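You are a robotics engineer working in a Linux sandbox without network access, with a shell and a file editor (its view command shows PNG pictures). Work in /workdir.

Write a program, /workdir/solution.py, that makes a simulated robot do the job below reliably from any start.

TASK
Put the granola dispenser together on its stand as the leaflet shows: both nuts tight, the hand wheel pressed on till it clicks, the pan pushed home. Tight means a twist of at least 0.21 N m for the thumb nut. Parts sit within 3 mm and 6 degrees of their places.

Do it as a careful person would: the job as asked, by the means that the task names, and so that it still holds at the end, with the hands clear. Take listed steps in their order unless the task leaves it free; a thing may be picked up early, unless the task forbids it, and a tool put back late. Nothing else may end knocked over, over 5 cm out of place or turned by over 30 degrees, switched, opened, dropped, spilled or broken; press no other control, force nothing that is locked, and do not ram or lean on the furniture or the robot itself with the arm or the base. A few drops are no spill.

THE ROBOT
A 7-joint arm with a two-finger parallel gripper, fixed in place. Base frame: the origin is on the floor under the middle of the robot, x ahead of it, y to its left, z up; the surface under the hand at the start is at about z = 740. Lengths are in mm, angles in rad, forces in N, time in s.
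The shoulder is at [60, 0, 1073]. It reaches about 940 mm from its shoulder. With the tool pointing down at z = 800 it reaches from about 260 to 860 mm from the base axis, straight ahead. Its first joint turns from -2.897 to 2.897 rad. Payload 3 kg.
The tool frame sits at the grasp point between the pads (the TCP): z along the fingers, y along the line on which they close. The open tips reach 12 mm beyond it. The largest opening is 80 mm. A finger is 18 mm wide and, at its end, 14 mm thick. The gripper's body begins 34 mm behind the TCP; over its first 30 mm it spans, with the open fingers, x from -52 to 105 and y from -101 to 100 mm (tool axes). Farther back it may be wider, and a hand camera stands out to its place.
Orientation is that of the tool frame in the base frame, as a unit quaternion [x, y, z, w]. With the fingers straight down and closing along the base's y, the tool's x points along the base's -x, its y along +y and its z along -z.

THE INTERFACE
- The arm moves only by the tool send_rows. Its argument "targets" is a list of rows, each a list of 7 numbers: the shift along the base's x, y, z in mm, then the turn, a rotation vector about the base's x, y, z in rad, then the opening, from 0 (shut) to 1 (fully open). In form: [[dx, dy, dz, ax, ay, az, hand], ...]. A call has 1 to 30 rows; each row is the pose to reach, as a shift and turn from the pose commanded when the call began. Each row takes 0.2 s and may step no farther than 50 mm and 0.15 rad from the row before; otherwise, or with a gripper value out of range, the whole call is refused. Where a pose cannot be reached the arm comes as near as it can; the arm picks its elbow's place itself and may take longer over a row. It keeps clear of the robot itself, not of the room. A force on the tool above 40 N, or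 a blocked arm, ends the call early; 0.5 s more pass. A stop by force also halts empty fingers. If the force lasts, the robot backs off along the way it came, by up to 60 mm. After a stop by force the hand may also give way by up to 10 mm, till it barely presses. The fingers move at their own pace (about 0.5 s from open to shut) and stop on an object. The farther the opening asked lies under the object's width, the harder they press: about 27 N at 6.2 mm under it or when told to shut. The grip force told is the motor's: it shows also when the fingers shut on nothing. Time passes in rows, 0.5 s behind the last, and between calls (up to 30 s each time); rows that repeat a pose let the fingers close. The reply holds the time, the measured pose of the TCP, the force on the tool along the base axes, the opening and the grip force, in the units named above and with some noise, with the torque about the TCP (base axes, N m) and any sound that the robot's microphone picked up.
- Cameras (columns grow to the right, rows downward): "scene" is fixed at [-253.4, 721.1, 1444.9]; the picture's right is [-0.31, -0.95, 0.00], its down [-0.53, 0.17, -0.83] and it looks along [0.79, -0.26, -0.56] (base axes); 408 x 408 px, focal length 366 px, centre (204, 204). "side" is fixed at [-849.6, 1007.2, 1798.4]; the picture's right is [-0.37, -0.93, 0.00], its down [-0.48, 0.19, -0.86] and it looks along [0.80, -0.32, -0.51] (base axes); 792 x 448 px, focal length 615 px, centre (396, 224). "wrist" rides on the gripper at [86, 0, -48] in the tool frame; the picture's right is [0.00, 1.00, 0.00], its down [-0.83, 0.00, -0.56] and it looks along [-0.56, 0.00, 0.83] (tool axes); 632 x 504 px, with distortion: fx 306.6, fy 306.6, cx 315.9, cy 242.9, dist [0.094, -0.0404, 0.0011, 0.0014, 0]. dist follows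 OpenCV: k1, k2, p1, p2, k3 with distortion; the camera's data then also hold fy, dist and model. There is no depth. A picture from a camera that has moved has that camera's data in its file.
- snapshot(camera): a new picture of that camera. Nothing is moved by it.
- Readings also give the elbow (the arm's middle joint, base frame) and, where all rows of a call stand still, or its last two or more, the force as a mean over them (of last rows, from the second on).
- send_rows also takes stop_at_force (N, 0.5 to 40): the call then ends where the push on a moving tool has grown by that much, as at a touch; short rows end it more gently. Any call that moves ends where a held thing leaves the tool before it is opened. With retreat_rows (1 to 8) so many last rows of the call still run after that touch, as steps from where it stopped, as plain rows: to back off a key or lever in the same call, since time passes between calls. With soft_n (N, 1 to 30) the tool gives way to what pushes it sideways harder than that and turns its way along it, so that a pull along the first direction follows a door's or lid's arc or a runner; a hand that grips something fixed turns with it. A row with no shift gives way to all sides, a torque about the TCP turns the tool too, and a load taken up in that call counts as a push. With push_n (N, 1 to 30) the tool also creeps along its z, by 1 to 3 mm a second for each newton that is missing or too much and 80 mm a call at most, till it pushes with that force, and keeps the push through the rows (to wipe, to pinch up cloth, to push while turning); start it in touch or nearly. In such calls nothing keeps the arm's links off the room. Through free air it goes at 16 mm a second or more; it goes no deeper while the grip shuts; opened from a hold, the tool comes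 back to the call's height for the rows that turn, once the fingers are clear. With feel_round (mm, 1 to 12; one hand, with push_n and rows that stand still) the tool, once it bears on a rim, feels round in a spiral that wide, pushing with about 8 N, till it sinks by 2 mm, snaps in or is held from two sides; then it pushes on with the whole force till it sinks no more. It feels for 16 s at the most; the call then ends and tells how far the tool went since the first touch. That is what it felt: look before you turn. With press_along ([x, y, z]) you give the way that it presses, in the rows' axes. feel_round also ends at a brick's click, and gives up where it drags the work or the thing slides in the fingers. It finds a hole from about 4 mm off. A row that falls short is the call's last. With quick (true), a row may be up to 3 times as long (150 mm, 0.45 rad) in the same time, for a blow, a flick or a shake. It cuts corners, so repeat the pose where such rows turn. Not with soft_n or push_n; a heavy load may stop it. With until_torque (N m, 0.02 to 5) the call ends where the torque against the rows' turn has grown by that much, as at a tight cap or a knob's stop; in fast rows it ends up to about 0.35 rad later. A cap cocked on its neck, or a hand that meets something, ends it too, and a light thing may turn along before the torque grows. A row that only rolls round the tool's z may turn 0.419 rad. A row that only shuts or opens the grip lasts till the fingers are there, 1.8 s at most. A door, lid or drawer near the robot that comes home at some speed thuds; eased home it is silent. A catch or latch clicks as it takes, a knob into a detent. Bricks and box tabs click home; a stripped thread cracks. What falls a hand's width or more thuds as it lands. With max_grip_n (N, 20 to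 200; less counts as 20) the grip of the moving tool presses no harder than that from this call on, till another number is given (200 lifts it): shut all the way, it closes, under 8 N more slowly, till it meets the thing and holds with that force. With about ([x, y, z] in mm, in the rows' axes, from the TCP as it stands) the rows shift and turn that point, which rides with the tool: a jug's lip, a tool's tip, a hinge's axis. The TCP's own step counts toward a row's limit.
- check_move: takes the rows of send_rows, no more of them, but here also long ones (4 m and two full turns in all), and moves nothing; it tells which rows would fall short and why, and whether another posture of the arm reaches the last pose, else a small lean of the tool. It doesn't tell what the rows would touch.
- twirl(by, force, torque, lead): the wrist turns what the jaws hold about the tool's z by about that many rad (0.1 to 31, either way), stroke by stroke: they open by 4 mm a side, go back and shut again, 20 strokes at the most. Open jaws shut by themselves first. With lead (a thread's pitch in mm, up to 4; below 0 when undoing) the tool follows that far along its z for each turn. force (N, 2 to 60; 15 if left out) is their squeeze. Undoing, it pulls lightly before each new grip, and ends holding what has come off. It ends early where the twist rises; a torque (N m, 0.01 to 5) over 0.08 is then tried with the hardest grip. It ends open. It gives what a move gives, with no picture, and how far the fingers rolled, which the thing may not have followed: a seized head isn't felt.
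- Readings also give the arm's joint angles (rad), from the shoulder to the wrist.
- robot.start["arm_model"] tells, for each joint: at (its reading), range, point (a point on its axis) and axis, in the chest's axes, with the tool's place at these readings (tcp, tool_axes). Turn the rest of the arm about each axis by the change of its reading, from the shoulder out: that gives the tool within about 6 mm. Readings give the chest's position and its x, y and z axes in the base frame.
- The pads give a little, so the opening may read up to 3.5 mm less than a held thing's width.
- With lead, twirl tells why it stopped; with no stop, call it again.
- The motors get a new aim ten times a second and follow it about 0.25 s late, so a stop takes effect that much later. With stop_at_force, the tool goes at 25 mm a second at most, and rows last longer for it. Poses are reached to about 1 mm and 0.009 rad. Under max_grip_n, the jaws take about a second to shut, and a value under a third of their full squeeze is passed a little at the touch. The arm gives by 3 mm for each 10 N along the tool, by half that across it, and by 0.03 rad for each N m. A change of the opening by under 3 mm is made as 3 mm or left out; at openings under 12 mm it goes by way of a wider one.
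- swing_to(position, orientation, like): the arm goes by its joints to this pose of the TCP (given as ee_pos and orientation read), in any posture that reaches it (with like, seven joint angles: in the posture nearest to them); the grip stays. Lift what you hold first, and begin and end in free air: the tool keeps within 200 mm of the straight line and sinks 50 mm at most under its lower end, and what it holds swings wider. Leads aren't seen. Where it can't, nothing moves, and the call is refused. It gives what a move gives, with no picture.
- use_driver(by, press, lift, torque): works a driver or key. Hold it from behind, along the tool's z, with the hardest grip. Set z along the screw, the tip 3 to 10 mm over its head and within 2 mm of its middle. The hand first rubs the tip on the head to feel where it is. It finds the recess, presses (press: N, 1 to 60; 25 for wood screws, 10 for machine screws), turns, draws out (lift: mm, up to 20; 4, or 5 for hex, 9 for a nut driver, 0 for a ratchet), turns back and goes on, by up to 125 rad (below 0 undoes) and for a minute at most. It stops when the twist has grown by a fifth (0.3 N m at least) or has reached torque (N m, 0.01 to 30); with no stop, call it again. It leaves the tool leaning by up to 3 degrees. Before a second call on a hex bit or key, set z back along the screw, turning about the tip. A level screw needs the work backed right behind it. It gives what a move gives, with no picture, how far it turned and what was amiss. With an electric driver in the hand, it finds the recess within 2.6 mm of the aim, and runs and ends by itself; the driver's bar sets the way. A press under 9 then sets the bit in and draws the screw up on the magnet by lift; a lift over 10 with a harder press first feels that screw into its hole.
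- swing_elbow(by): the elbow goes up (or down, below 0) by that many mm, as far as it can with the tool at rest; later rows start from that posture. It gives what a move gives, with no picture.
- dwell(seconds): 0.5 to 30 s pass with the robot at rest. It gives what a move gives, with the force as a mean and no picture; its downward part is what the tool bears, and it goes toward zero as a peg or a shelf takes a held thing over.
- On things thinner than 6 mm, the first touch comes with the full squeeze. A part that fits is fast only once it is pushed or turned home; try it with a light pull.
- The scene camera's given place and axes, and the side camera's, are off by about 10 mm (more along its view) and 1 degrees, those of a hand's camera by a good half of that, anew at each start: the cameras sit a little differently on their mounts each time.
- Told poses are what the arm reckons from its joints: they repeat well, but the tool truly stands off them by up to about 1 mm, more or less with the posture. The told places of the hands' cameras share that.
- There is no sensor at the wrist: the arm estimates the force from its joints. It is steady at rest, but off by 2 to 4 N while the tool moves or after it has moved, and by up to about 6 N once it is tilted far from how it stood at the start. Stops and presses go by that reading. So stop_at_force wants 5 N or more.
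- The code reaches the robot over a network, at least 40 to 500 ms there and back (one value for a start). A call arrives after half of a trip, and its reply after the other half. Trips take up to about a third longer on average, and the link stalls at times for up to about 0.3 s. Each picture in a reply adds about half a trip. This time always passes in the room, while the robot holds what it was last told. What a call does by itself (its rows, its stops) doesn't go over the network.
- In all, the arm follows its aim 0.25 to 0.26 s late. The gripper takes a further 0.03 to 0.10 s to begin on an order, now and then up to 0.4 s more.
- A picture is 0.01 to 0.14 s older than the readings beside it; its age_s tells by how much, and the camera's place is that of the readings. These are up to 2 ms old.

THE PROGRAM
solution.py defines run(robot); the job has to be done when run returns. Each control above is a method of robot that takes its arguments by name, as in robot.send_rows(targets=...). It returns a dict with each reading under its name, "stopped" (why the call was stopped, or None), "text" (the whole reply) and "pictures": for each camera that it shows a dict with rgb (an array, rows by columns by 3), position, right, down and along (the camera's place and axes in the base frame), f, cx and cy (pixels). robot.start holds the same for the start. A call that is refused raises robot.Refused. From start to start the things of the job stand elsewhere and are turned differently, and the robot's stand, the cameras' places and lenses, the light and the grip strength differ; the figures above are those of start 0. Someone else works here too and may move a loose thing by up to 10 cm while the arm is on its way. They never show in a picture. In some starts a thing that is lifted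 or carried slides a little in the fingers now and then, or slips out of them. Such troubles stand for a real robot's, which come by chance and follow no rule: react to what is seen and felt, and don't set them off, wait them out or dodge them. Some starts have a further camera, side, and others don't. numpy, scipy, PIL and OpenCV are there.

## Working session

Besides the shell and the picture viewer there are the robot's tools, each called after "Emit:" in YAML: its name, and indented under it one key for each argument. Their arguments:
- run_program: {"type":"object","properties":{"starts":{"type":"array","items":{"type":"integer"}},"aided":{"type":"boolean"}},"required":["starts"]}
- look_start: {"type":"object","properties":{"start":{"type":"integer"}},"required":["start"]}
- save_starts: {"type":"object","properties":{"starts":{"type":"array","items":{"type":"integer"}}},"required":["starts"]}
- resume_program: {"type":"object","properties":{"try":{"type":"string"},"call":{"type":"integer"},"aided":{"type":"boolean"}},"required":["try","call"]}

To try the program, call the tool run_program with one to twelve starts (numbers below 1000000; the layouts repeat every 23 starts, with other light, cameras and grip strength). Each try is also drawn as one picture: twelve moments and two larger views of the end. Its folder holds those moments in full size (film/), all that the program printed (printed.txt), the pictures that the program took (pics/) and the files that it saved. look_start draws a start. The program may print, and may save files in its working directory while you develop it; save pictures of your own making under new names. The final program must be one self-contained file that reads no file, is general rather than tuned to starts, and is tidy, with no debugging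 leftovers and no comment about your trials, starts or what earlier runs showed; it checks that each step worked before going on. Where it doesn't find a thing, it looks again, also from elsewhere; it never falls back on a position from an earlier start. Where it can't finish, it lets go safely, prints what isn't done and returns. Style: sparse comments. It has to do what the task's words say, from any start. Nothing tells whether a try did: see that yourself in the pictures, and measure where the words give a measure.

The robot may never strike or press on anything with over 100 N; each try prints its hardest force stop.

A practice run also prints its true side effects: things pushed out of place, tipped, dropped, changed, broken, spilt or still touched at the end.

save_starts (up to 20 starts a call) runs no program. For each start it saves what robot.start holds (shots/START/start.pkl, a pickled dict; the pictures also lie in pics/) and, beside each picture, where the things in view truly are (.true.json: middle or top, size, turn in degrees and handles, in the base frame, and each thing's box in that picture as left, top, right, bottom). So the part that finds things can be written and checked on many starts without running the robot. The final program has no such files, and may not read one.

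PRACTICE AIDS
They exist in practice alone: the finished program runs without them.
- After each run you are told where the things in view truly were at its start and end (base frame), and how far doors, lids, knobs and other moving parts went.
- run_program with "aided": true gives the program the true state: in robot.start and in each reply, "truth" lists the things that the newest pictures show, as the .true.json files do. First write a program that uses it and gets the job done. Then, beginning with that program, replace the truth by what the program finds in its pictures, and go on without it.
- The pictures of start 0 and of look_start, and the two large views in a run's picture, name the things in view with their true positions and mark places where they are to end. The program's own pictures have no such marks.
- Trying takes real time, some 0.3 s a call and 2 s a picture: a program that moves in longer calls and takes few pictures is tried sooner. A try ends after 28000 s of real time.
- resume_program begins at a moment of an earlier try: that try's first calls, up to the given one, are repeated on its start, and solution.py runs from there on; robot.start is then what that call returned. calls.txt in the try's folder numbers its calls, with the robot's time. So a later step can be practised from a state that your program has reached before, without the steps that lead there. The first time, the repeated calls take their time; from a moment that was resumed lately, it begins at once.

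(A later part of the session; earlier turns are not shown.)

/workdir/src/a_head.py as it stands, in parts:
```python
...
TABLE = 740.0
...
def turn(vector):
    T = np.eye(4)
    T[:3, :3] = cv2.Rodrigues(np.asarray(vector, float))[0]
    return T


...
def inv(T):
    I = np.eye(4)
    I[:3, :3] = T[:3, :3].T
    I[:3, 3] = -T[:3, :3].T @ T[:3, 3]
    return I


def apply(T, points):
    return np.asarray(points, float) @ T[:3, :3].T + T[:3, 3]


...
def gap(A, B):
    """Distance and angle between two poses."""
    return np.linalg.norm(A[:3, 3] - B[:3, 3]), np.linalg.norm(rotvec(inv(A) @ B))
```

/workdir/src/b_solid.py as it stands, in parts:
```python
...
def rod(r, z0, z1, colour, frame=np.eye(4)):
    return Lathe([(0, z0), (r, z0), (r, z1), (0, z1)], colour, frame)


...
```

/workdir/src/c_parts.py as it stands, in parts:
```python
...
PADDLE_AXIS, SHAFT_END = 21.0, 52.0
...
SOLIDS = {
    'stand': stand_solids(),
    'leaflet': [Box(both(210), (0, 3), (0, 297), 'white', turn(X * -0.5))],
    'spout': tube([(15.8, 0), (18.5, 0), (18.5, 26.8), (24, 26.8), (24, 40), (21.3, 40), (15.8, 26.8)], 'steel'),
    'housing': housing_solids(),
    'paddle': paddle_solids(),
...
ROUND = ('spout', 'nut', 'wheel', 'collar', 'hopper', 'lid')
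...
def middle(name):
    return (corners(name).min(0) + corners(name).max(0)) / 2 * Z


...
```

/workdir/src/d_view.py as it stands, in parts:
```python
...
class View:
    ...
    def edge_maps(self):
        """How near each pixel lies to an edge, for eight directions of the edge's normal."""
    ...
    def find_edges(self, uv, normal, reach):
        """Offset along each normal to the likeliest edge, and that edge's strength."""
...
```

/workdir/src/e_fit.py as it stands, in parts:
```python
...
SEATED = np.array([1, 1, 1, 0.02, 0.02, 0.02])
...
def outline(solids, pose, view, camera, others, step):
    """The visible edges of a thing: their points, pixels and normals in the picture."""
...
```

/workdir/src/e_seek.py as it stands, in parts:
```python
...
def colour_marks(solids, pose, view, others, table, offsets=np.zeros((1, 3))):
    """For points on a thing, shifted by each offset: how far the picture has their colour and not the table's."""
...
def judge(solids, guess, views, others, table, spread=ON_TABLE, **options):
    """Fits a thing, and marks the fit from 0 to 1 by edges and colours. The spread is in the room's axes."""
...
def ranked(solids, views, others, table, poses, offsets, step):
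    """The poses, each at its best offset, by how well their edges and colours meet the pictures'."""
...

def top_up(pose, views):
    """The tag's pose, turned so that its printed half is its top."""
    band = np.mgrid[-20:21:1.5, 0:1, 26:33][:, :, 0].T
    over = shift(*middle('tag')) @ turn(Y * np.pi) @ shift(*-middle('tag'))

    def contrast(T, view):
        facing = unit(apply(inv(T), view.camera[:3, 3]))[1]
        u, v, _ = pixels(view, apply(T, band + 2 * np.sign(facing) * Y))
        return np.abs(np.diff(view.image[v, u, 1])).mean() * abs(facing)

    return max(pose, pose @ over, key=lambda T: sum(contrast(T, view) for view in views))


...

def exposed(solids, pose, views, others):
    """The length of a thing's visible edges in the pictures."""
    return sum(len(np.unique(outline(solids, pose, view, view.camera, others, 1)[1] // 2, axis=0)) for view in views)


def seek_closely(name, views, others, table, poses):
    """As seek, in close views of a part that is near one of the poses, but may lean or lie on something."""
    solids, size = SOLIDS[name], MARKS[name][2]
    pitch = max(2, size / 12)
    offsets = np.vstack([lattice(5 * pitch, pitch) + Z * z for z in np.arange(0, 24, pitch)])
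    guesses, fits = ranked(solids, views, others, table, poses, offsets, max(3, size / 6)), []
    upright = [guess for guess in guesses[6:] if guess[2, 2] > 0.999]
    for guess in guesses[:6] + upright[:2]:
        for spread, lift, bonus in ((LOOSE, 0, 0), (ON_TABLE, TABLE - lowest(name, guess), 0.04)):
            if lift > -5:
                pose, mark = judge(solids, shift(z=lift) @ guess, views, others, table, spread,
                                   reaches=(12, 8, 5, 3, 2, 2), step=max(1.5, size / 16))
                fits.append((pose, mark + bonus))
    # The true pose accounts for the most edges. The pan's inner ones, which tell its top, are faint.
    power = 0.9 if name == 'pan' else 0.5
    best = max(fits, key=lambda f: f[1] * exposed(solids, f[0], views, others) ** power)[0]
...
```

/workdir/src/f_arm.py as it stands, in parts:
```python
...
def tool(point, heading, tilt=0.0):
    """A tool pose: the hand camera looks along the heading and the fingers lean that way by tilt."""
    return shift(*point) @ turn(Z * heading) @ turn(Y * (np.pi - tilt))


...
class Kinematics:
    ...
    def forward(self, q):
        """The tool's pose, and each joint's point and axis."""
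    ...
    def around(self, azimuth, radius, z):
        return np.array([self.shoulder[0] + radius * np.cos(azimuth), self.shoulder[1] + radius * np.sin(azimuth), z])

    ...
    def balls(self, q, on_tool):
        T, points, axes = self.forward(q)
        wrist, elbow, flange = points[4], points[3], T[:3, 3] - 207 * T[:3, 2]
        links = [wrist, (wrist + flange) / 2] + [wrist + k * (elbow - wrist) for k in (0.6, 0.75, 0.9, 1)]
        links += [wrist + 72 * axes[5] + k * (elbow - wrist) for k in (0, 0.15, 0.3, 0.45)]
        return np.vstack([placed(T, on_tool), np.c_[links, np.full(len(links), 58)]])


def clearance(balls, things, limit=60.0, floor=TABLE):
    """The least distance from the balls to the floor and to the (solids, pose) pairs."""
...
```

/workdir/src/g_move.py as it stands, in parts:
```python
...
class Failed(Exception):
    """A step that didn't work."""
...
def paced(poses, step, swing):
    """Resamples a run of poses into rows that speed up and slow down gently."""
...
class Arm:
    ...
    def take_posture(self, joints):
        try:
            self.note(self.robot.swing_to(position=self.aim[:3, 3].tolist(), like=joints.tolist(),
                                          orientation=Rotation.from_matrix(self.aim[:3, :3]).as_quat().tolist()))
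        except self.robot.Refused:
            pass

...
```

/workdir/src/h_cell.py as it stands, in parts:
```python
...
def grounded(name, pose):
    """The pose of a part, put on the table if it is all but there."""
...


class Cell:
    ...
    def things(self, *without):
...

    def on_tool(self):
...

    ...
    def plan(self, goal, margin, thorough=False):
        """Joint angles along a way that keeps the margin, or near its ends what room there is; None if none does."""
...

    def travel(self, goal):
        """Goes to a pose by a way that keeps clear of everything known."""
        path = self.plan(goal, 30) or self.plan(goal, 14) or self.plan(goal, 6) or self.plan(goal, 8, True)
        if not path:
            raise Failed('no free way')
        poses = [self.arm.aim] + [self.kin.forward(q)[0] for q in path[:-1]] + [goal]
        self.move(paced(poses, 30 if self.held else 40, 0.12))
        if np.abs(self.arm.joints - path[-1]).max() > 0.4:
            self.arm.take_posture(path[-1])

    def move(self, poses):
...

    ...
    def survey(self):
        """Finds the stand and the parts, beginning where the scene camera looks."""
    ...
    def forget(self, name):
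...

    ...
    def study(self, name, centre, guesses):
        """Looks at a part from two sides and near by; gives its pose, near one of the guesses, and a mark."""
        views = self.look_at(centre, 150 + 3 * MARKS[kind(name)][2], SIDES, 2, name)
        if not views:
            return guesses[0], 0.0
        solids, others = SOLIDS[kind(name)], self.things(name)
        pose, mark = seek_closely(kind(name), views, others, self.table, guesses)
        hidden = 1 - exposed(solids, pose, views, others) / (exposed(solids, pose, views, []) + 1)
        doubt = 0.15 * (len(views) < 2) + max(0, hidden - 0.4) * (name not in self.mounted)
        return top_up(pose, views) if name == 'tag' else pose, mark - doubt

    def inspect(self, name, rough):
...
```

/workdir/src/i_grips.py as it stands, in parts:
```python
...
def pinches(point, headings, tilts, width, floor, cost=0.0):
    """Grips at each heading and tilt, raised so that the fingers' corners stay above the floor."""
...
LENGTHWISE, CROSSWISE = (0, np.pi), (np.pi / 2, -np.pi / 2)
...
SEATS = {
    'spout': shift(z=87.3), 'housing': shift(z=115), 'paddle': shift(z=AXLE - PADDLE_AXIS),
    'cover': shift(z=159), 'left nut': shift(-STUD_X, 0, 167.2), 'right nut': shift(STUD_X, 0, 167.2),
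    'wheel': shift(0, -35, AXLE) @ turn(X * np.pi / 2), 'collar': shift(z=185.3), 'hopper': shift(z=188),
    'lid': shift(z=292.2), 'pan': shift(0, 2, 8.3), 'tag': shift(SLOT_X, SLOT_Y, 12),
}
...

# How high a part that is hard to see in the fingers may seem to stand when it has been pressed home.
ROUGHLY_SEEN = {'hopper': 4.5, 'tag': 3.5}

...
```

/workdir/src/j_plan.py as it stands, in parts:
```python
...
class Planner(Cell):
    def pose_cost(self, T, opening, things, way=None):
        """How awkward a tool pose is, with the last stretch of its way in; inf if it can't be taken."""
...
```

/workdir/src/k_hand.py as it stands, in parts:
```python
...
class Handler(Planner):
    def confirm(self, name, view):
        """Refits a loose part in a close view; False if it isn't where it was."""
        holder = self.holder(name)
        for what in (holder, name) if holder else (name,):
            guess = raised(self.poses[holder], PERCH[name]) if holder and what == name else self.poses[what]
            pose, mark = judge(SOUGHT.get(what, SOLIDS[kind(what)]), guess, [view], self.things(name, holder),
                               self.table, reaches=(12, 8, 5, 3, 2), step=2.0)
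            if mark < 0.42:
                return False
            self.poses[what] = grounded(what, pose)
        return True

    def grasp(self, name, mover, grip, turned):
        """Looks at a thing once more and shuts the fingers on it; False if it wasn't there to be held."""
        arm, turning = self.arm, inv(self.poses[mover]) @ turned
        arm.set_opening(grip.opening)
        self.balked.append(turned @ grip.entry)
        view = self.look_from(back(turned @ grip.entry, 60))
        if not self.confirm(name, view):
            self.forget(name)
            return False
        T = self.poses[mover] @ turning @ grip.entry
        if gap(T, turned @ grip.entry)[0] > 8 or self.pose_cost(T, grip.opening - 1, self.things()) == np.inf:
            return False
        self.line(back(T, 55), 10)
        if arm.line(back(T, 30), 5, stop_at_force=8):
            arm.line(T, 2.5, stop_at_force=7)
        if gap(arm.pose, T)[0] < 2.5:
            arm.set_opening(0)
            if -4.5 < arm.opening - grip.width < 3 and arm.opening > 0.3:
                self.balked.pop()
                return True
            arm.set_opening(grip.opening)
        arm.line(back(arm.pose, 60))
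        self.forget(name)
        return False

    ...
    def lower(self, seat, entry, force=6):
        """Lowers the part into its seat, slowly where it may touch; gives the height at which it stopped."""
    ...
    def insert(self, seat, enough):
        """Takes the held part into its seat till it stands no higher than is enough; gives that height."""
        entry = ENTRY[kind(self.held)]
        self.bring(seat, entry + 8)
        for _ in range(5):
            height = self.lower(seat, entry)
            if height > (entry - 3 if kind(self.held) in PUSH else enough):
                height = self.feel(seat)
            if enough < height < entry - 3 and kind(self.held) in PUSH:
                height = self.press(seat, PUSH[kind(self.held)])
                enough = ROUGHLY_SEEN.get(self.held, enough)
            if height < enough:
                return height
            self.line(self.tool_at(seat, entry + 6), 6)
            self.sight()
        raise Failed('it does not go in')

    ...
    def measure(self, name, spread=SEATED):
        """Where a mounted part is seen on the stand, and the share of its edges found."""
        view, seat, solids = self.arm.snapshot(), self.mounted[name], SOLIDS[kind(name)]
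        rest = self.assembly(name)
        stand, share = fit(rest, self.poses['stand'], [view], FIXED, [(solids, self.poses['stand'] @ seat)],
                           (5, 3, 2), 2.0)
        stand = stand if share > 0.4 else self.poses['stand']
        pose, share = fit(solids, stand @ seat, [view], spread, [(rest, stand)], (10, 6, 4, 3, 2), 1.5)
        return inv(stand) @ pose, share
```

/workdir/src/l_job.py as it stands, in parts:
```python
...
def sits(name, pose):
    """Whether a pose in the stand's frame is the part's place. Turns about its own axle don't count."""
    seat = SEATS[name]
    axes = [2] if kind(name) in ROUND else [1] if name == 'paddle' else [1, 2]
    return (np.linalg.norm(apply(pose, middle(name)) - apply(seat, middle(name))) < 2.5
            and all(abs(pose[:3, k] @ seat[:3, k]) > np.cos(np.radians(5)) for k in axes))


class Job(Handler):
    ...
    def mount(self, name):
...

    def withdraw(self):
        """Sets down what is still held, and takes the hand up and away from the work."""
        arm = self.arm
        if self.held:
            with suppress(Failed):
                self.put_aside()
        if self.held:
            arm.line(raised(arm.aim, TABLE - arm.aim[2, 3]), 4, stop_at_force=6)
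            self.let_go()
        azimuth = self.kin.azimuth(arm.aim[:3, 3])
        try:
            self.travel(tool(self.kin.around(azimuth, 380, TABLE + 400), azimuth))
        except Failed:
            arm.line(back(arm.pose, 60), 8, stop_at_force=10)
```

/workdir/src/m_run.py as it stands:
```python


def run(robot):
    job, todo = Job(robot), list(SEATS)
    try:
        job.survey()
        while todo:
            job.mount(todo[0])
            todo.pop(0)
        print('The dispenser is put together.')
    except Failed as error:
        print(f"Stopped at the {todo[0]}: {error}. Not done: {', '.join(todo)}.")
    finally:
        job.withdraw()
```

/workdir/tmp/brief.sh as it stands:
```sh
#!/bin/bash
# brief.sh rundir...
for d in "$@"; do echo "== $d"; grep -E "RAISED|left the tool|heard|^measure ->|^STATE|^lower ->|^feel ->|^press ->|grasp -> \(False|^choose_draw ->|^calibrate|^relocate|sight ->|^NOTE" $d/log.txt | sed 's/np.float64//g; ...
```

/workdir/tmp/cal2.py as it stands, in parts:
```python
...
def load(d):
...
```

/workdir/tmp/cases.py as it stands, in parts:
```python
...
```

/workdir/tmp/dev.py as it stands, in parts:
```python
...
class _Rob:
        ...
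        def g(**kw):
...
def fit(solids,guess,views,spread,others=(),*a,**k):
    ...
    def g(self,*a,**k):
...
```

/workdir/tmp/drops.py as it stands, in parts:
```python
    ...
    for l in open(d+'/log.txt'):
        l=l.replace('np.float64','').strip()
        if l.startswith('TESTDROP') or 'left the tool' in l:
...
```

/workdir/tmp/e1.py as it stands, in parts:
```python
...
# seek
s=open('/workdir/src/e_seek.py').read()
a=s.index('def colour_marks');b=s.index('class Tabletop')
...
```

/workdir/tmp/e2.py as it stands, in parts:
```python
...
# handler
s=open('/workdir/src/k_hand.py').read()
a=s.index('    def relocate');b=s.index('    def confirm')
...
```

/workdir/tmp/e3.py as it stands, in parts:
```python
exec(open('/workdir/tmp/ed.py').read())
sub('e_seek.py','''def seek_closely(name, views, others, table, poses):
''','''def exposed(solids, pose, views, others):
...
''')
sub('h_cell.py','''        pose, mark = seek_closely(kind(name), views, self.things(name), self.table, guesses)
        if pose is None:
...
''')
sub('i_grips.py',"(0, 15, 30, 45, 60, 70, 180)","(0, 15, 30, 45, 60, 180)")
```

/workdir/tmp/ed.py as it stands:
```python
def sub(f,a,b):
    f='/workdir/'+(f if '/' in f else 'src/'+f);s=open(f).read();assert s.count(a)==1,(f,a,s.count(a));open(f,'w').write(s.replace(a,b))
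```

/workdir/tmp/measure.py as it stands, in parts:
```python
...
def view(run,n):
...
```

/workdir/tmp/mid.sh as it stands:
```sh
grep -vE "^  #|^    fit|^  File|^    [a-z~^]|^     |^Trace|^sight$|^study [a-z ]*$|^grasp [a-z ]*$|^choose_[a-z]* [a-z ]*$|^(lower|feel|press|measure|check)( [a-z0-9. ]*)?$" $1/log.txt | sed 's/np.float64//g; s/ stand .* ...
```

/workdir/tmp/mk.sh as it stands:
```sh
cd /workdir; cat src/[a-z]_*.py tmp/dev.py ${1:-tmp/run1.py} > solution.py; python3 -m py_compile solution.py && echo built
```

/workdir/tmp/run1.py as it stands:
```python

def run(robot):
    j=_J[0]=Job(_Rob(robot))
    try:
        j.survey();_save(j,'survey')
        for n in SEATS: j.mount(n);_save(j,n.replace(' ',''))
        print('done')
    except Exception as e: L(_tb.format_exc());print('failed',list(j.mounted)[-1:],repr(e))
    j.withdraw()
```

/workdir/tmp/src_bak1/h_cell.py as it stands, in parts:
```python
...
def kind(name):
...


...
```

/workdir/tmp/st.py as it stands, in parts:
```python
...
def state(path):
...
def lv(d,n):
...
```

View /workdir/tmp/a.png

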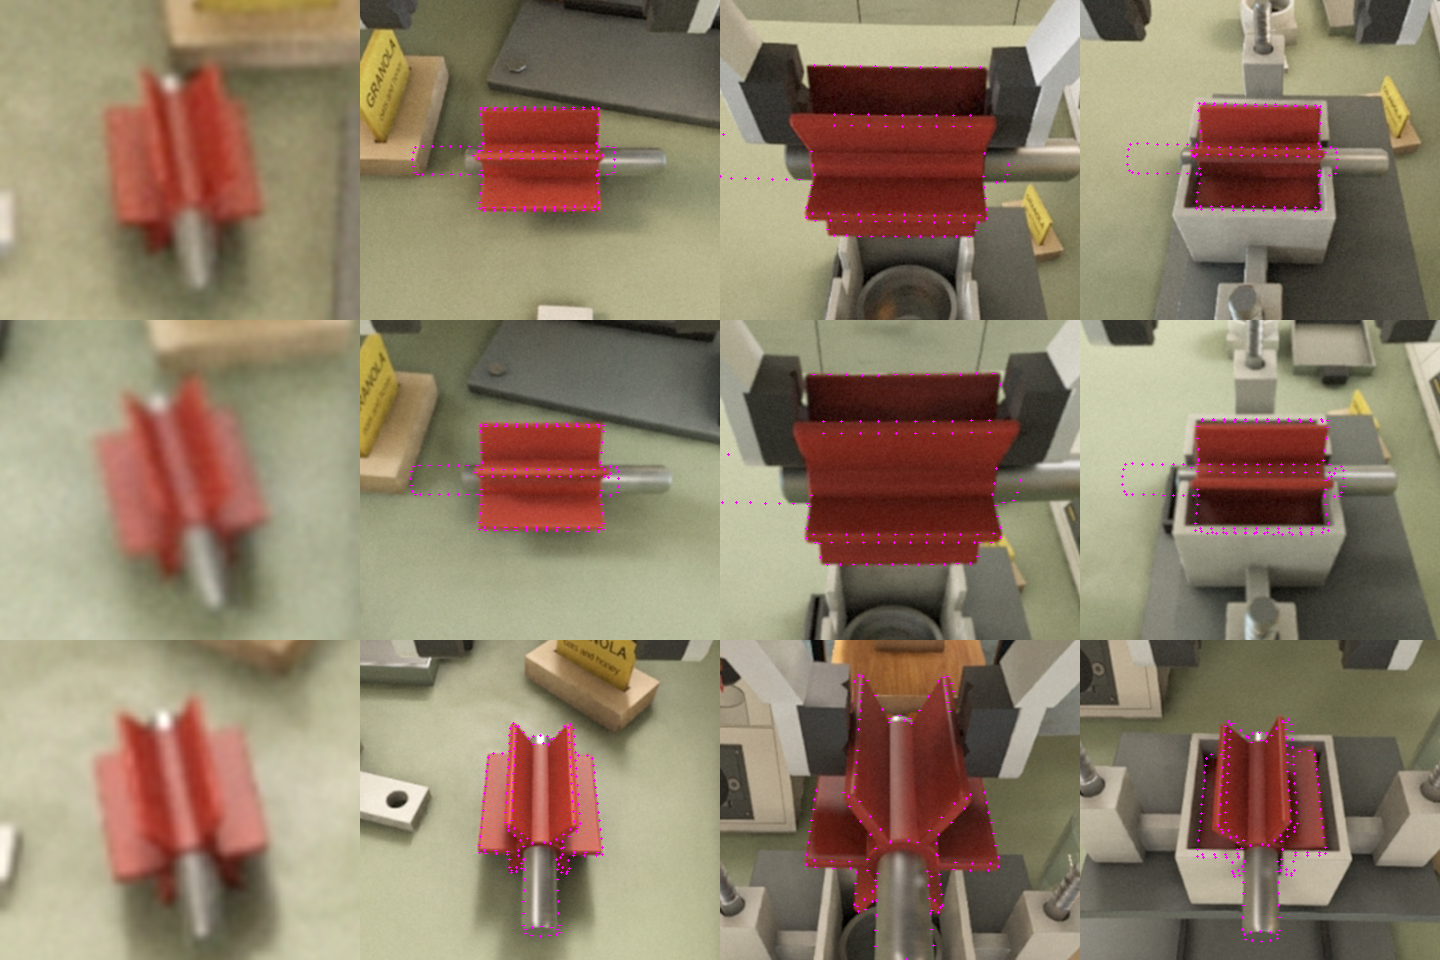

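```bash
cd /workdir && cp -r src tmp/src_bak3 && cat > tmp/e4.py <<'E'
exec(open('/workdir/tmp/ed.py').read())
sub('e_seek.py','''def exposed(solids, pose, views, others):
    """The length of a thing's visible edges in the pictures."""
    return sum(len(np.unique(outline(solids, pose, view, view.camera, others, 1)[1] // 2, axis=0)) for view in views)


''','')
sub('e_seek.py','''def top_up(pose, views):
''','''def exposed(solids, pose, views, others):
    """The length of a thing's visible edges in the pictures."""
    return sum(len(np.unique(outline(solids, pose, view, view.camera, others, 1)[1] // 2, axis=0)) for view in views)


def shaft_out(pose, views, others):
    """The paddle's pose, turned so that the long end of its shaft lies where the pictures show one."""
    shaft, *vanes = SOLIDS['paddle']
    end = [rod(6, 34, SHAFT_END, 'steel', shaft.frame)]

    def evidence(T):
        hiding = [*others, (vanes + [rod(6, -31, 36, 'steel', shaft.frame)], T)]
        share = fit(end, T, views, SEATED / 2, hiding, (3, 2), 1.0)[1]
        return (share - 0.4) * exposed(end, T, views, hiding)

    return max(pose, pose @ turn(Z * np.pi), key=evidence)


def top_up(pose, views):
''')
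sub('h_cell.py','''        return top_up(pose, views) if name == 'tag' else pose, mark - doubt
''','''        if name in ('tag', 'paddle'):
            pose = top_up(pose, views) if name == 'tag' else shaft_out(pose, views, others)
        return pose, mark - doubt
''')
sub('k_hand.py','''            self.poses[what] = grounded(what, pose)
        return True
''','''            if name == 'paddle':
                pose = shaft_out(pose, [view], self.things(name))
            self.poses[what] = grounded(what, pose)
        return True
''')
sub('k_hand.py','''        if gap(T, turned @ grip.entry)[0] > 8 or self.pose_cost(T, grip.opening - 1, self.things()) == np.inf:
''','''        distance, angle = gap(T, turned @ grip.entry)
        if distance > 8 or angle > 1 or self.pose_cost(T, grip.opening - 1, self.things()) == np.inf:
''')
sub('k_hand.py','''        return inv(stand) @ pose, share
''','''        if name == 'paddle':
            pose = shaft_out(pose, [view], [(rest, stand)])
        return inv(stand) @ pose, share
''')
sub('k_hand.py','''        for _ in range(5):
            height = self.lower(seat, entry)
''','''        for attempt in range(1, 6):
            height = self.lower(seat, entry)
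''')
sub('k_hand.py','''                enough = ROUGHLY_SEEN.get(self.held, enough)
''','''                enough = max(enough, min(attempt * ROUGHLY_SEEN.get(self.held, 0), entry - 3))
''')
sub('i_grips.py','''# How high a part that is hard to see in the fingers may seem to stand when it has been pressed home.
''','''# How high a part that is hard to see in the fingers may seem to stand, for each time that it was pressed home.
''')
sub('l_job.py','''    axes = [2] if kind(name) in ROUND else [1] if name == 'paddle' else [1, 2]
    return (np.linalg.norm(apply(pose, middle(name)) - apply(seat, middle(name))) < 2.5
            and all(abs(pose[:3, k] @ seat[:3, k]) > np.cos(np.radians(5)) for k in axes))
''','''    _, along, up = np.sum(pose[:3, :3] * seat[:3, :3], 0)
    cosines = [up] if kind(name) in ROUND else [along] if name == 'paddle' else [abs(along), up]
    return np.linalg.norm(apply(pose - seat, middle(name))) < 2.5 and min(cosines) > np.cos(np.radians(5))
''')
sub('h_cell.py','''    def travel(self, goal):
        """Goes to a pose by a way that keeps clear of everything known."""
        path = self.plan(goal, 30) or self.plan(goal, 14) or self.plan(goal, 6) or self.plan(goal, 8, True)
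        if not path:
            raise Failed('no free way')
        poses = [self.arm.aim] + [self.kin.forward(q)[0] for q in path[:-1]] + [goal]
        self.move(paced(poses, 30 if self.held else 40, 0.12))
        if np.abs(self.arm.joints - path[-1]).max() > 0.4:
            self.arm.take_posture(path[-1])
''','''    def strayed(self, joints):
        return np.abs(self.arm.joints - joints).max()

    def settle(self, joints):
        """Swings the arm back into its planned posture, if the hand stays near and clear of everything on the way."""
        way = np.linspace(self.arm.joints, joints, 13)
        room = [clearance(self.kin.balls(q, self.on_tool()), self.things()) for q in way]
        if gap(self.kin.forward(way[6])[0], self.arm.pose)[0] < 100 and min(room) > min(25, room[0], room[-1]) - 3:
            self.arm.take_posture(joints)

    def follow(self, goal):
        """Goes to a pose by a way that keeps clear of everything known; gives the posture planned for it."""
        path = self.plan(goal, 30) or self.plan(goal, 14) or self.plan(goal, 6) or self.plan(goal, 8, True)
        if not path:
            raise Failed('no free way')
        if self.strayed(path[0]) > 1.2:
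            self.settle(path[0])
        poses = [self.arm.aim] + [self.kin.forward(q)[0] for q in path[:-1]] + [goal]
        self.move(paced(poses, 30 if self.held else 40, 0.12))
        if self.strayed(path[-1]) > 0.4:
            self.settle(path[-1])
        return path[-1]

    def refuge(self):
        """A tool pose well above and before the work."""
        azimuth = self.kin.azimuth(self.arm.aim[:3, 3])
        return tool(self.kin.around(azimuth, 380, TABLE + 400), azimuth)

    def travel(self, goal):
        """As follow; an arm that ends far from its posture changes it where there is room, and comes again."""
        if self.strayed(self.follow(goal)) > 1.2:
            self.arm.take_posture(self.follow(self.refuge()))
            self.follow(goal)
''')
sub('l_job.py','''        azimuth = self.kin.azimuth(arm.aim[:3, 3])
        try:
            self.travel(tool(self.kin.around(azimuth, 380, TABLE + 400), azimuth))
''','''        try:
            self.follow(self.refuge())
''')
sub('l_job.py','''    def withdraw(self):
''','''    def fallen(self):
        """Looks at the loose top of the dispenser once more; gives the parts that are no longer on it."""
        gone = []
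        for name in ('lid', 'hopper', 'collar'):
            seat = self.poses['stand'] @ self.mounted[name]
            pose, mark = self.study(name, apply(seat, middle(name)), [seat])
            if mark > 0.3 and gap(pose, seat)[0] < 6:
                break
            del self.mounted[name]
            gone.insert(0, name)
        return gone

    def withdraw(self):
''')
open('/workdir/src/m_run.py','w').write('''

def run(robot):
    job, todo = Job(robot), list(SEATS)
    try:
        job.survey()
        for _ in range(2):
            while todo:
                job.mount(todo[0])
                todo.pop(0)
            todo = job.fallen()
            if not todo:
                break
    except Failed as error:
        print(f'Stopped: {error}.')
    finally:
        job.withdraw()
        print(f"Not done: {', '.join(todo)}." if todo else 'The dispenser is put together.')
''')
E
python3 tmp/e4.py
sed -i "s/        print('done')/        print('done',j.fallen())/" tmp/run1.py tmp/run2.py
cat > tmp/p29.py <<'E'
exec(open('/workdir/tmp/cases.py').read())
import os
def ev(pose,views,others):
    shaft, *vanes = SOLIDS['paddle'];end = [rod(6, 34, SHAFT_END, 'steel', shaft.frame)];o=[]
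    for T in (pose,pose@turn(Z*np.pi)):
        hiding = [*others, (vanes + [rod(6, -31, 36, 'steel', shaft.frame)], T)]
        share = fit(end, T, views, SEATED / 2, hiding, (3, 2), 1.0)[1];n=exposed(end, T, views, hiding)
        o.append(f'{share:.2f}x{n}={(share-.4)*n:.0f}')
    return ' '.join(o)
for d in sorted(glob.glob('runs/02[568]_*')):
    if not os.path.exists(d+'/state_paddle.pkl'): continue
    F=pickle.load(open(d+'/fits.pkl','rb'));j=state(d+'/state_housing.pkl');I=[k for k,f in enumerate(F) if f[0]=='paddle']
    v=lv(d,F[I[0]-1][1]);P=judge(SOLIDS['paddle'],j.poses['paddle'],[v],j.things('paddle'),j.table,reaches=(12,8,5,3,2),step=2.)[0]
    f=F[I[-1]];j2=state(d+'/state_paddle.pkl')
    print(d[5:],ev(P,[v],j.things('paddle')),'| seated',ev(f[3],[lv(d,f[1])],j2.things('paddle')))
E
python3 tmp/p29.py
```

```text
025_start46 0.59x54=10 0.44x53=2 | seated 0.66x54=14 0.40x55=0
025_start48 0.73x73=24 0.31x37=-3 | seated 0.60x75=15 0.09x39=-12
025_start49 0.42x68=1 0.22x41=-7 | seated 0.57x73=13 0.00x42=-17
025_start50 0.55x75=11 0.46x33=2 | seated 0.57x75=12 0.14x34=-9
025_start51 0.49x75=7 0.12x34=-9 | seated 0.56x75=12 0.36x34=-1
026_start52 0.52x72=9 0.39x39=-0 | seated 0.58x74=13 0.24x36=-6
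026_start54 0.55x75=11 0.00x34=-14 | seated 0.53x75=10 0.00x37=-15
026_start55 0.62x74=16 0.43x39=1 | seated 0.62x76=17 0.09x36=-11
026_start56 0.64x58=14 0.38x55=-1 | seated 0.63x57=13 0.48x54=4
026_start57 0.51x76=8 0.00x36=-14 | seated 0.55x74=11 0.00x37=-15
026_start58 0.64x74=18 0.52x37=4 | seated 0.68x75=21 0.30x36=-4
026_start59 0.61x74=15 0.11x37=-11 | seated 0.60x74=15 0.14x39=-10
026_start60 0.60x73=14 0.13x39=-11 | seated 0.47x77=6 0.00x36=-14
026_start61 0.64x73=18 0.33x34=-2 | seated 0.59x75=14 0.30x36=-4
026_start62 0.61x78=16 0.21x20=-4 | seated 0.62x79=17 0.00x17=-7
026_start63 0.47x52=4 0.29x54=-6 | seated 0.59x56=11 0.59x57=11
026_start76 0.68x74=21 0.31x36=-3 | seated 0.63x75=17 0.38x39=-1
028_start54 0.58x73=13 0.00x35=-14 | seated 0.60x73=15 0.06x34=-12
028_start56 0.59x53=10 0.30x57=-5 | seated 0.51x54=6 0.46x57=3
028_start58 0.62x74=16 0.60x36=7 | seated 0.69x76=22 0.38x37=-1
028_start69 0.51x56=6 0.57x54=9 | seated 0.16x57=-14 0.64x57=14
028_start70 0.63x75=17 0.33x35=-2 | seated 0.63x72=17 0.29x36=-4
028_start71 0.61x74=16 0.32x38=-3 | seated 0.50x75=7 0.14x36=-9
028_start72 0.41x58=0 0.57x59=10 | seated 0.39x66=-0 0.84x34=15
028_start73 0.65x76=19 0.42x36=1 | seated 0.53x76=10 0.21x34=-7
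028_start74 0.63x75=17 0.08x36=-11 | seated 0.62x75=16 0.30x35=-4
028_start75 0.55x74=11 0.29x37=-4 | seated 0.62x76=17 0.00x37=-15
```

```bash
cd /workdir && python3 - <<'E'
s=open('tmp/p29.py').read()
a=s.index("        share = fit");b=s.index("    return ' '.join(o)")
s=s[:a]+'''        v=views[0];_,uv,nm=outline(end,T,v,v.camera,hiding,1.0)
        if not len(uv): o.append('-');continue
        off,st=v.find_edges(uv,nm,2.5)
        u,w=np.round(uv).astype(int).T;way=np.round(np.arctan2(nm[:,1],nm[:,0])/np.pi*8).astype(int)%8
        cm=colour_marks(end,T,v,hiding,j.table)[0,3:]
        o.append(f'{np.minimum(st,15).mean():4.1f} {v.edge_maps[way,w,u].mean():.2f} c{cm.mean() if len(cm) else -1:.2f} n{len(uv):2d} /')
'''+s[b:]
open('tmp/p29.py','w').write(s)
E
python3 tmp/p29.py
```

```text
025_start46  9.0 0.45 c0.76 n63 /  7.0 0.35 c0.14 n64 / | seated  7.9 0.48 c0.80 n63 /  5.0 0.20 c0.93 n64 /
025_start48  9.8 0.58 c0.84 n84 /  3.1 0.15 c0.19 n51 / | seated  9.3 0.50 c0.94 n82 /  2.8 0.14 c0.11 n51 /
025_start49  7.7 0.37 c0.77 n78 /  3.8 0.21 c0.10 n54 / | seated  9.2 0.54 c0.86 n81 /  2.1 0.12 c0.18 n54 /
025_start50  8.9 0.42 c0.76 n83 /  5.3 0.15 c0.17 n50 / | seated  9.5 0.48 c0.87 n84 /  3.6 0.16 c0.06 n46 /
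025_start51  8.9 0.43 c0.81 n84 /  1.6 0.06 c0.10 n51 / | seated  9.7 0.51 c0.88 n84 /  7.8 0.31 c0.72 n50 /
026_start52  8.5 0.44 c0.83 n84 /  5.9 0.27 c0.14 n51 / | seated  8.9 0.43 c0.90 n83 /  2.4 0.13 c0.11 n50 /
026_start54 10.2 0.55 c0.75 n84 /  1.0 0.05 c0.21 n51 / | seated  9.0 0.46 c0.86 n84 /  0.9 0.06 c0.08 n51 /
026_start55 10.5 0.57 c0.79 n82 /  5.2 0.10 c0.20 n50 / | seated  9.8 0.54 c0.90 n82 /  3.2 0.12 c0.08 n49 /
026_start56  8.2 0.38 c0.84 n64 /  2.7 0.05 c0.21 n63 / | seated  9.8 0.50 c0.84 n64 /  5.8 0.20 c0.92 n63 /
026_start57 10.2 0.54 c0.83 n84 /  1.0 0.06 c0.11 n50 / | seated  8.6 0.48 c0.90 n83 /  1.5 0.06 c0.11 n50 /
026_start58  9.7 0.54 c0.84 n82 /  8.9 0.48 c0.12 n53 / | seated 10.3 0.56 c0.90 n82 /  4.7 0.14 c0.08 n50 /
026_start59  9.9 0.56 c0.78 n82 /  2.3 0.13 c0.27 n52 / | seated 10.3 0.57 c0.87 n82 /  3.1 0.13 c0.10 n50 /
026_start60  8.5 0.43 c0.83 n83 /  1.8 0.05 c0.12 n50 / | seated  8.6 0.46 c0.91 n83 /  1.0 0.04 c0.08 n46 /
026_start61  8.9 0.42 c0.79 n84 /  2.5 0.12 c0.12 n52 / | seated  9.5 0.49 c0.88 n84 /  5.9 0.19 c0.68 n46 /
026_start62  9.3 0.49 c0.82 n83 /  6.5 0.36 c0.24 n30 / | seated 12.3 0.69 c0.88 n84 /  2.8 0.03 c0.36 n28 /
026_start63  9.5 0.47 c0.76 n64 /  3.3 0.08 c0.10 n63 / | seated 11.3 0.60 c0.78 n64 /  5.4 0.19 c0.89 n63 /
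026_start76  8.5 0.48 c0.80 n84 /  4.3 0.26 c0.21 n51 / | seated  9.3 0.48 c0.89 n84 /  5.2 0.31 c0.15 n50 /
028_start54 10.3 0.55 c0.77 n84 /  1.1 0.04 c0.21 n51 / | seated  8.7 0.45 c0.84 n84 /  1.6 0.07 c0.06 n45 /
028_start56  8.6 0.41 c0.84 n64 /  2.6 0.06 c0.19 n63 / | seated 11.5 0.61 c0.84 n61 /  4.0 0.09 c0.91 n63 /
028_start58 10.2 0.52 c0.80 n82 /  9.0 0.45 c0.12 n50 / | seated 10.5 0.57 c0.90 n83 /  5.5 0.27 c0.08 n52 /
028_start69  7.6 0.34 c0.22 n63 /  8.9 0.46 c0.83 n64 / | seated  2.3 0.02 c0.13 n63 / 10.8 0.61 c0.91 n64 /
028_start70 10.1 0.48 c0.81 n84 /  2.7 0.11 c0.12 n51 / | seated  9.7 0.50 c0.88 n84 /  4.4 0.16 c0.08 n51 /
028_start71 10.6 0.56 c0.86 n84 /  4.5 0.20 c0.69 n52 / | seated  8.6 0.51 c0.89 n82 /  3.8 0.12 c0.18 n50 /
028_start72  5.8 0.28 c0.14 n63 / 10.3 0.53 c0.79 n64 / | seated  7.9 0.29 c0.92 n84 / 12.2 0.68 c0.80 n50 /
028_start73  8.5 0.40 c0.85 n82 /  6.2 0.18 c0.28 n51 / | seated  9.2 0.49 c0.89 n84 /  2.1 0.05 c0.09 n46 /
028_start74 10.1 0.55 c0.83 n84 /  2.2 0.07 c0.18 n51 / | seated  9.6 0.46 c0.90 n83 /  6.7 0.33 c0.64 n50 /
028_start75  8.3 0.41 c0.82 n82 /  5.2 0.26 c0.13 n50 / | seated  8.7 0.40 c0.89 n82 /  1.2 0.04 c0.10 n51 /
```

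```bash
cd /workdir && cat > tmp/e5.py <<'E'
exec(open('/workdir/tmp/ed.py').read())
s=open('/workdir/src/e_seek.py').read();a=s.index('def shaft_out');b=s.index('def top_up')
sub('e_seek.py',s[a:b],'''def shaft_out(pose, views, others, table):
    """The paddle's pose, turned so that the long end of its shaft lies where the pictures show one."""
    shaft, *vanes = SOLIDS['paddle']
    end, body = [rod(6, 34, SHAFT_END, 'steel', shaft.frame)], [rod(6, -36, 36, 'steel', shaft.frame), *vanes]
    return ranked(end, views, [*others, (body, pose)], table, [pose, pose @ turn(Z * np.pi)], np.zeros((1, 3)), 1)[0]


''')
sub('h_cell.py','shaft_out(pose, views, others)','shaft_out(pose, views, others, self.table)')
sub('k_hand.py','self.things(name))\n            self.poses[what] = grounded','self.things(name), self.table)\n            self.poses[what] = grounded')
sub('k_hand.py','[(rest, stand)])\n','[(rest, stand)], self.table)\n')
s=open('/workdir/tmp/p29.py').read();a=s.index('def ev');b=s.index('for d in sorted')
open('/workdir/tmp/p29.py','w').write(s[:a]+"ev=lambda P,vs,o:'flip' if gap(P,shaft_out(P,vs,o,j.table))[1]>1 else 'same'\n"+s[b:])
E
python3 tmp/e5.py; python3 tmp/p29.py | grep -c "same | seated same";  python3 tmp/p29.py | grep flip; for s in 58 70 75; do bash tmp/brief.sh runs/028_start$s | grep -vE "^(STATE|lower|measure|feel|press|calib)"; done; python3 tmp/drops.py runs/028_start70
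```

```text
25
028_start69 flip | seated flip
028_start72 flip | seated flip
== runs/028_start58
#213 t461 [739.6, 59.7, 905.5] o0.0 g23.3 heard: thud stopped in row 5: the held thing left the tool
insert RAISED Slipped('it slipped out of the fingers')
screw_on RAISED Slipped('it slipped out of the fingers')
NOTE recover Slipped('it slipped out of the fingers') right nut
relocate right nut
#227 t504 [751.0, 98.0, 769.7] o0.0 g32.0 stopped in row 4: the held thing left the tool
pick RAISED Slipped('it slipped out of the fingers')
screw_on RAISED Slipped('it slipped out of the fingers')
NOTE recover Slipped('it slipped out of the fingers') right nut
relocate right nut
sight -> in hand 1.3 -1.3 0.9 / -3.5 0.4 -0.0
relocate right nut
relocate right nut
sight -> in hand 2.2 -0.8 -0.9 / 0.8 -1.0 0.0
#380 t855 [601.3, 362.3, 892.3] o35.7 g42.1 heard: snap stopped in row 16: FORCE
sight -> in hand 2.5 -1.3 -1.6 / -1.1 -0.2 -0.0
choose_draw -> ((6.8), 't25/a0 w2.5')
choose_draw -> ((5.5), 't25/a0 w70')
sight -> in hand -0.4 -0.0 -3.0 / 0.0 0.0 0.0
== runs/028_start70
#25 t68 [573.2, 353.8, 965.0] o0.0 g26.4 heard: thud stopped in row 16: the held thing left the tool
insert RAISED Slipped('it slipped out of the fingers')
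NOTE recover Slipped('it slipped out of the fingers') spout
relocate spout
relocate spout
#63 t164 [520.9, 317.5, 945.9] o0.0 g27.8 heard: thud stopped in row 22: the held thing left the tool
insert RAISED Slipped('it slipped out of the fingers')
NOTE recover Slipped('it slipped out of the fingers') spout
relocate spout
choose_draw -> (inf, None)
pick RAISED Failed('no grip within reach')
NOTE recover Failed('no grip within reach') None
relocate spout
sight -> in hand -0.0 -12.6 2.1 / -1.0 0.2 -0.0
relocate spout
grasp -> (False, 't0/a0 w28')
relocate right nut
#391 t1006 [784.1, 6.5, 804.6] o0.0 g28.0 stopped in row 5: the held thing left the tool
pick RAISED Slipped('it slipped out of the fingers')
screw_on RAISED Slipped('it slipped out of the fingers')
NOTE recover Slipped('it slipped out of the fingers') right nut
relocate right nut
relocate right nut
#428 t1095 [335.9, 508.8, 805.5] o0.0 g26.4 stopped in row 8: the held thing left the tool
set_down RAISED Slipped('it slipped out of the fingers')
pick RAISED Slipped('it slipped out of the fingers')
screw_on RAISED Slipped('it slipped out of the fingers')
NOTE recover Slipped('it slipped out of the fingers') right nut
relocate right nut
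relocate right nut
#567 t1368 [672.0, 99.1, 815.5] o0.0 g19.2 stopped in row 6: the held thing left the tool
pick RAISED Slipped('it slipped out of the fingers')
NOTE recover Slipped('it slipped out of the fingers') wheel
relocate wheel
#588 t1412 [603.1, 363.4, 891.1] o36.2 g35.9 heard: snap stopped in row 16: FORCE
sight -> in hand 1.2 3.4 -0.7 / 1.6 -0.2 -0.0
sight -> in hand 1.2 3.3 -0.8 / 1.7 -0.2 -0.0
choose_draw -> ((8.8), 't-45/a0 w21.8')
choose_draw -> ((7.1), 't25/a0 w2.5')
#675 t1620 [489.6, 256.4, 918.7] o0.0 g25.0 heard: thud stopped in row 24: the held thing left the tool
insert RAISED Slipped('it slipped out of the fingers')
NOTE recover Slipped('it slipped out of the fingers') pan
relocate pan
#721 t1740 [605.1, 582.7, 840.3] o0.0 g28.2 stopped in row 6: the held thing left the tool
pick RAISED Slipped('it slipped out of the fingers')
NOTE recover Slipped('it slipped out of the fingers') tag
relocate tag
== runs/028_start75
sight -> in hand 1.6 0.1 -4.2 / 0.1 -2.0 0.1
sight -> in hand 1.5 0.1 -4.2 / 0.0 -2.0 0.1
#83 t182 [747.7, 298.2, 985.3] o0.0 g19.2 heard: thud stopped in row 9: the held thing left the tool
insert RAISED Slipped('it slipped out of the fingers')
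NOTE recover Slipped('it slipped out of the fingers') cover
relocate cover
#99 t216 [755.5, 128.3, 985.9] o0.0 g18.7 stopped in row 14: the held thing left the tool
insert RAISED Slipped('it slipped out of the fingers')
NOTE recover Slipped('it slipped out of the fingers') cover
relocate cover
relocate cover
relocate cover
#386 t853 [682.1, 29.0, 892.5] o36.2 g24.7 heard: snap stopped in row 16: FORCE
choose_draw -> ((7.3), 't-30/a0 w22')
choose_draw -> ((5.8), 't20/a0 w70')
== runs/028_start70
```

```bash
cd /workdir && bash tmp/mid.sh runs/028_start72 | sed -n '/STATE rightnut/,$p' | grep -vE "^sight" | head -70 | cut -c1-110;  bash tmp/mid.sh runs/028_start56 | sed -n '/^relocate tag/,$p' | cut -c1-100 | head -60
```

```text
STATE rightnut call 297
pick wheel
grasp -> (True, 't-40/a0 w36.6')
insert 3.0
lower -> ((-3.10), '-0.7 -0.4 -3.1 / 0.1 0.1 0.0')
press -> -5.21
shove 0 34
shove -> 10.87
measure -> ((0.05), '0.3 -0.2 -0.1 / 0.1 0.1 0.0')
study -> ((0.34), 'tip', 84, '596.7 370.5 891.3 / 77.2 -38.7 -43.5')
check -> False
pick wheel
relocate wheel
study -> ((0.43), 'tip', 45, '576.5 371.9 877.5 / 44.5 -4.4 -14.4')
study -> ((0.75), 'tip', 180, '525.1 343.0 765.3 / 180.0 -0.0 0.0')
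choose_righting -> ((32.2), 't-30/a0 w36.6', '648.3 54.8 761.7 / -87.6 -56.8 47.6')
grasp -> (True, 't-30/a0 w36.6')
set_down
relocate wheel
study -> ((0.78), 'tip', 90, '650.4 49.5 758.0 / 58.7 -83.6 -83.7')
choose_righting -> ((8.9), 't45/a0 w36.6', '638.1 -0.3 742.6 / 6.2 17.1 139.3')
grasp -> (True, 't45/a0 w36.6')
pick RAISED Slipped('it slipped out of the fingers')
recover
NOTE recover Slipped('it slipped out of the fingers') wheel
pick wheel
relocate wheel
study -> ((0.79), 'tip', 180, '599.6 54.9 765.2 / 180.0 -0.0 0.0')
choose_righting -> ((32.2), 't-30/a0 w36.6', '650.9 -4.2 761.7 / -89.7 -52.0 43.6')
grasp -> (True, 't-30/a0 w36.6')
set_down
relocate wheel
study -> ((0.7), 'tip', 52, '661.5 -13.1 748.3 / 30.0 -55.1 -112.8')
study -> ((0.71), 'tip', 52, '661.6 -12.8 748.4 / 30.6 -54.3 -111.4')
grasp -> (True, 't-40/a0 w36.6')
insert 3.0
insert RAISED Slipped('it slipped out of the fingers')
recover
NOTE recover Slipped('it slipped out of the fingers') wheel
pick wheel
relocate wheel
study -> ((0.58), 'tip', 90, '543.4 420.1 758.5 / 84.2 -37.6 -37.6')
study -> ((0.5), 'tip', 84, '666.1 382.9 760.2 / 79.2 34.2 38.2')
study -> ((0.51), 'tip', 47, '684.9 389.0 877.8 / 25.0 54.2 126.5')
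study -> ((0.0), 'tip', 91, '1158.5 428.3 776.2 / 65.4 77.3 75.5')
study -> ((0.45), 'tip', 91, '1026.1 -57.7 774.2 / 84.4 -39.3 -38.8')
study -> ((0.48), 'tip', 163, '1035.2 -66.1 764.3 / 172.9 0.0 23.9')
study -> ((0.57), 'tip', 53, '613.0 454.1 858.4 / 50.7 19.6 45.7')
study -> ((0.52), 'tip', 15, '647.9 307.9 740.1 / 11.8 -8.7 -0.0')
study -> ((0.36), 'tip', 172, '572.7 425.7 869.4 / -175.9 0.0 10.5')
study -> ((0.53), 'tip', 52, '629.0 427.7 748.7 / 25.2 -60.1 -123.2')
study -> ((0.59), 'tip', 52, '713.2 375.7 748.7 / 31.3 -53.6 -109.8')
study -> ((0.48), 'tip', 52, '597.0 393.3 748.5 / 26.3 -58.9 -120.8')
study -> ((0.45), 'tip', 53, '663.5 354.5 860.0 / 34.1 -52.6 -108.3')
study -> ((0.54), 'tip', 44, '681.6 359.4 766.5 / 38.8 -33.7 -105.8')
study -> ((0.52), 'tip', 93, '721.3 370.6 881.9 / 80.5 -56.4 -53.2')
study -> ((0.14), 'tip', 45, '726.0 625.1 743.7 / 25.4 -50.7 -126.1')
study -> ((0.23), 'tip', 0, '741.1 656.8 740.0 / 0.0 -0.0 0.0')
study -> ((0.49), 'tip', 58, '644.7 441.2 872.4 / 28.9 66.6 122.0')
study -> ((0.52), 'tip', 52, '958.3 -114.2 759.3 / 50.5 16.6 32.4')
study -> ((0.31), 'tip', 163, '1105.1 480.7 772.2 / 167.8 0.0 18.0')
study -> ((0.53), 'tip', 48, '923.7 -175.0 766.5 / 5.4 65.6 145.8')
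study -> ((0.51), 'tip', 44, '1075.2 -1.1 747.0 / 39.9 23.0 63.6')
study -> ((0.4), 'tip', 51, '1107.7 31.6 768.2 / 31.6 52.3 110.3')
study -> (0.0, 'tip', 0, '1024.1 560.4 740.0 / 0.0 0.0 0.0')
relocate RAISED Lost('it was not found')
pick RAISED Lost('it was not found')
recover
NOTE recover Lost('it was not found') None
pick wheel
relocate tag
study -> ((0.25), 'tip', 98, '633.9 594.7 756.7 / 51.6 102.2 89.3')
study -> ((0.7), 'tip', 90, '481.3 95.6 740.9 / 27.0 -111.7 -110.9')
study -> ((0.0), 'tip', 76, '570.0 434.7 869.5 / 28.5 -84.5 -96.2')
choose_righting -> ((25.9), 't-80/a0 w50', '656.4 -63.0 742.0 / -76.0 -57.6 57.6')
grasp -> (False, 't-80/a0 w50')
relocate tag
study -> ((0.67), 'tip', 90, '480.7 95.8 741.5 / 28.2 -111.3 -111.3')
study -> ((0.68), 'tip', 90, '480.8 95.4 741.3 / 27.0 -111.7 -110.9')
study -> ((0.25), 'tip', 43, '638.1 595.2 746.5 / 6.8 50.8 108.7')
choose_righting -> ((25.9), 't-70/a0 w50', '656.4 -63.0 742.0 / -76.0 -57.6 57.6')
grasp -> (True, 't-70/a0 w50')
set_down
sight -> in hand -0.4 2.0 0.5 / 0.4 0.2 -0.6
relocate tag
study -> ((0.73), 'tip', 90, '656.0 -62.4 741.3 / 61.1 -80.5 -80.6')
choose_righting -> ((8.2), 't-60/a0 w50', '637.1 -57.6 740.0 / 0.0 0.0 54.3')
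grasp -> (True, 't-60/a0 w50')
set_down
sight -> in hand -0.0 1.2 -0.6 / -0.5 0.0 0.2
relocate tag
study -> ((0.89), 'tip', 89, '650.4 -76.9 740.8 / 46.6 -94.6 -95.8')
choose_righting -> ((8.1), 't-64/a0 w50', '640.0 0.3 740.0 / 0.0 0.0 60.0')
grasp -> (True, 't-64/a0 w50')
set_down
sight -> in hand -0.8 -8.5 -14.0 / -7.1 -0.4 -0.6
relocate tag
study -> ((0.89), 'tip', 90, '623.2 -4.5 741.3 / 81.7 45.0 44.8')
choose_righting -> ((7.2), 't-60/a0 w50', '637.1 -57.6 740.0 / -0.0 -0.0 -125.7')
grasp -> (True, 't-60/a0 w50')
set_down
sight -> in hand -0.3 1.0 -0.1 / 0.3 -0.2 -0.1
relocate tag
study -> ((0.91), 'tip', 1, '635.7 -58.0 738.9 / -1.1 -0.2 53.8')
grasp -> (True, 't-30/a0 w4')
insert 2.0
sight -> in hand 1.0 -0.0 0.4 / 0.0 0.0 0.0
sight -> in hand 1.0 -0.0 0.0 / 0.0 0.0 0.0
lower -> ((12.06), '0.1 0.2 12.1 / 0.1 0.0 0.3')
feel -> ((0.38), '2.0 0.8 0.4 / 0.1 -0.4 0.0')
measure -> ((0.89), '0.3 -0.0 0.0 / 0.0 0.1 -0.2')
check -> True
STATE tag call 683
```

```bash
cd /workdir && cat > tmp/p30.py <<'E'
exec(open('/workdir/tmp/cases.py').read())
for d in ('028_start56','028_start75'):
    j=state(f'runs/{d}/state_pan.pkl');j.forget('tag');tg=j.poses['stand']@SEATS['tag']
    for z in (26,33):
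      for h in CROSSWISE:
        print(d,z,round(h),[(t,round(j.pose_cost(tg@g.pose,58,j.things(),Z),1)) for t in (-70,-60,-50,-40,40,50,60,70) for g in pinches((0,0,z),[h],[t],50,0)[:1]])
E
python3 tmp/p30.py | sed 's/np.float64//g'
```

```text
028_start56 26 2 [(-70, inf), (-60, inf), (-50, inf), (-40, inf), (40, (4.6)), (50, inf), (60, inf), (70, inf)]
028_start56 26 -2 [(-70, inf), (-60, inf), (-50, inf), (-40, (5.5)), (40, inf), (50, inf), (60, inf), (70, inf)]
028_start56 33 2 [(-70, inf), (-60, inf), (-50, inf), (-40, inf), (40, (3.3)), (50, inf), (60, inf), (70, inf)]
028_start56 33 -2 [(-70, inf), (-60, inf), (-50, inf), (-40, (4.6)), (40, inf), (50, inf), (60, inf), (70, inf)]
028_start75 26 2 [(-70, inf), (-60, inf), (-50, inf), (-40, inf), (40, (4.4)), (50, inf), (60, inf), (70, inf)]
028_start75 26 -2 [(-70, inf), (-60, inf), (-50, inf), (-40, (5.3)), (40, inf), (50, inf), (60, inf), (70, inf)]
028_start75 33 2 [(-70, inf), (-60, inf), (-50, inf), (-40, inf), (40, (3.2)), (50, inf), (60, inf), (70, inf)]
028_start75 33 -2 [(-70, inf), (-60, inf), (-50, inf), (-40, (4.4)), (40, inf), (50, inf), (60, inf), (70, inf)]
```

```bash
cd /workdir && bash tmp/mk.sh
```

```text
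built
```

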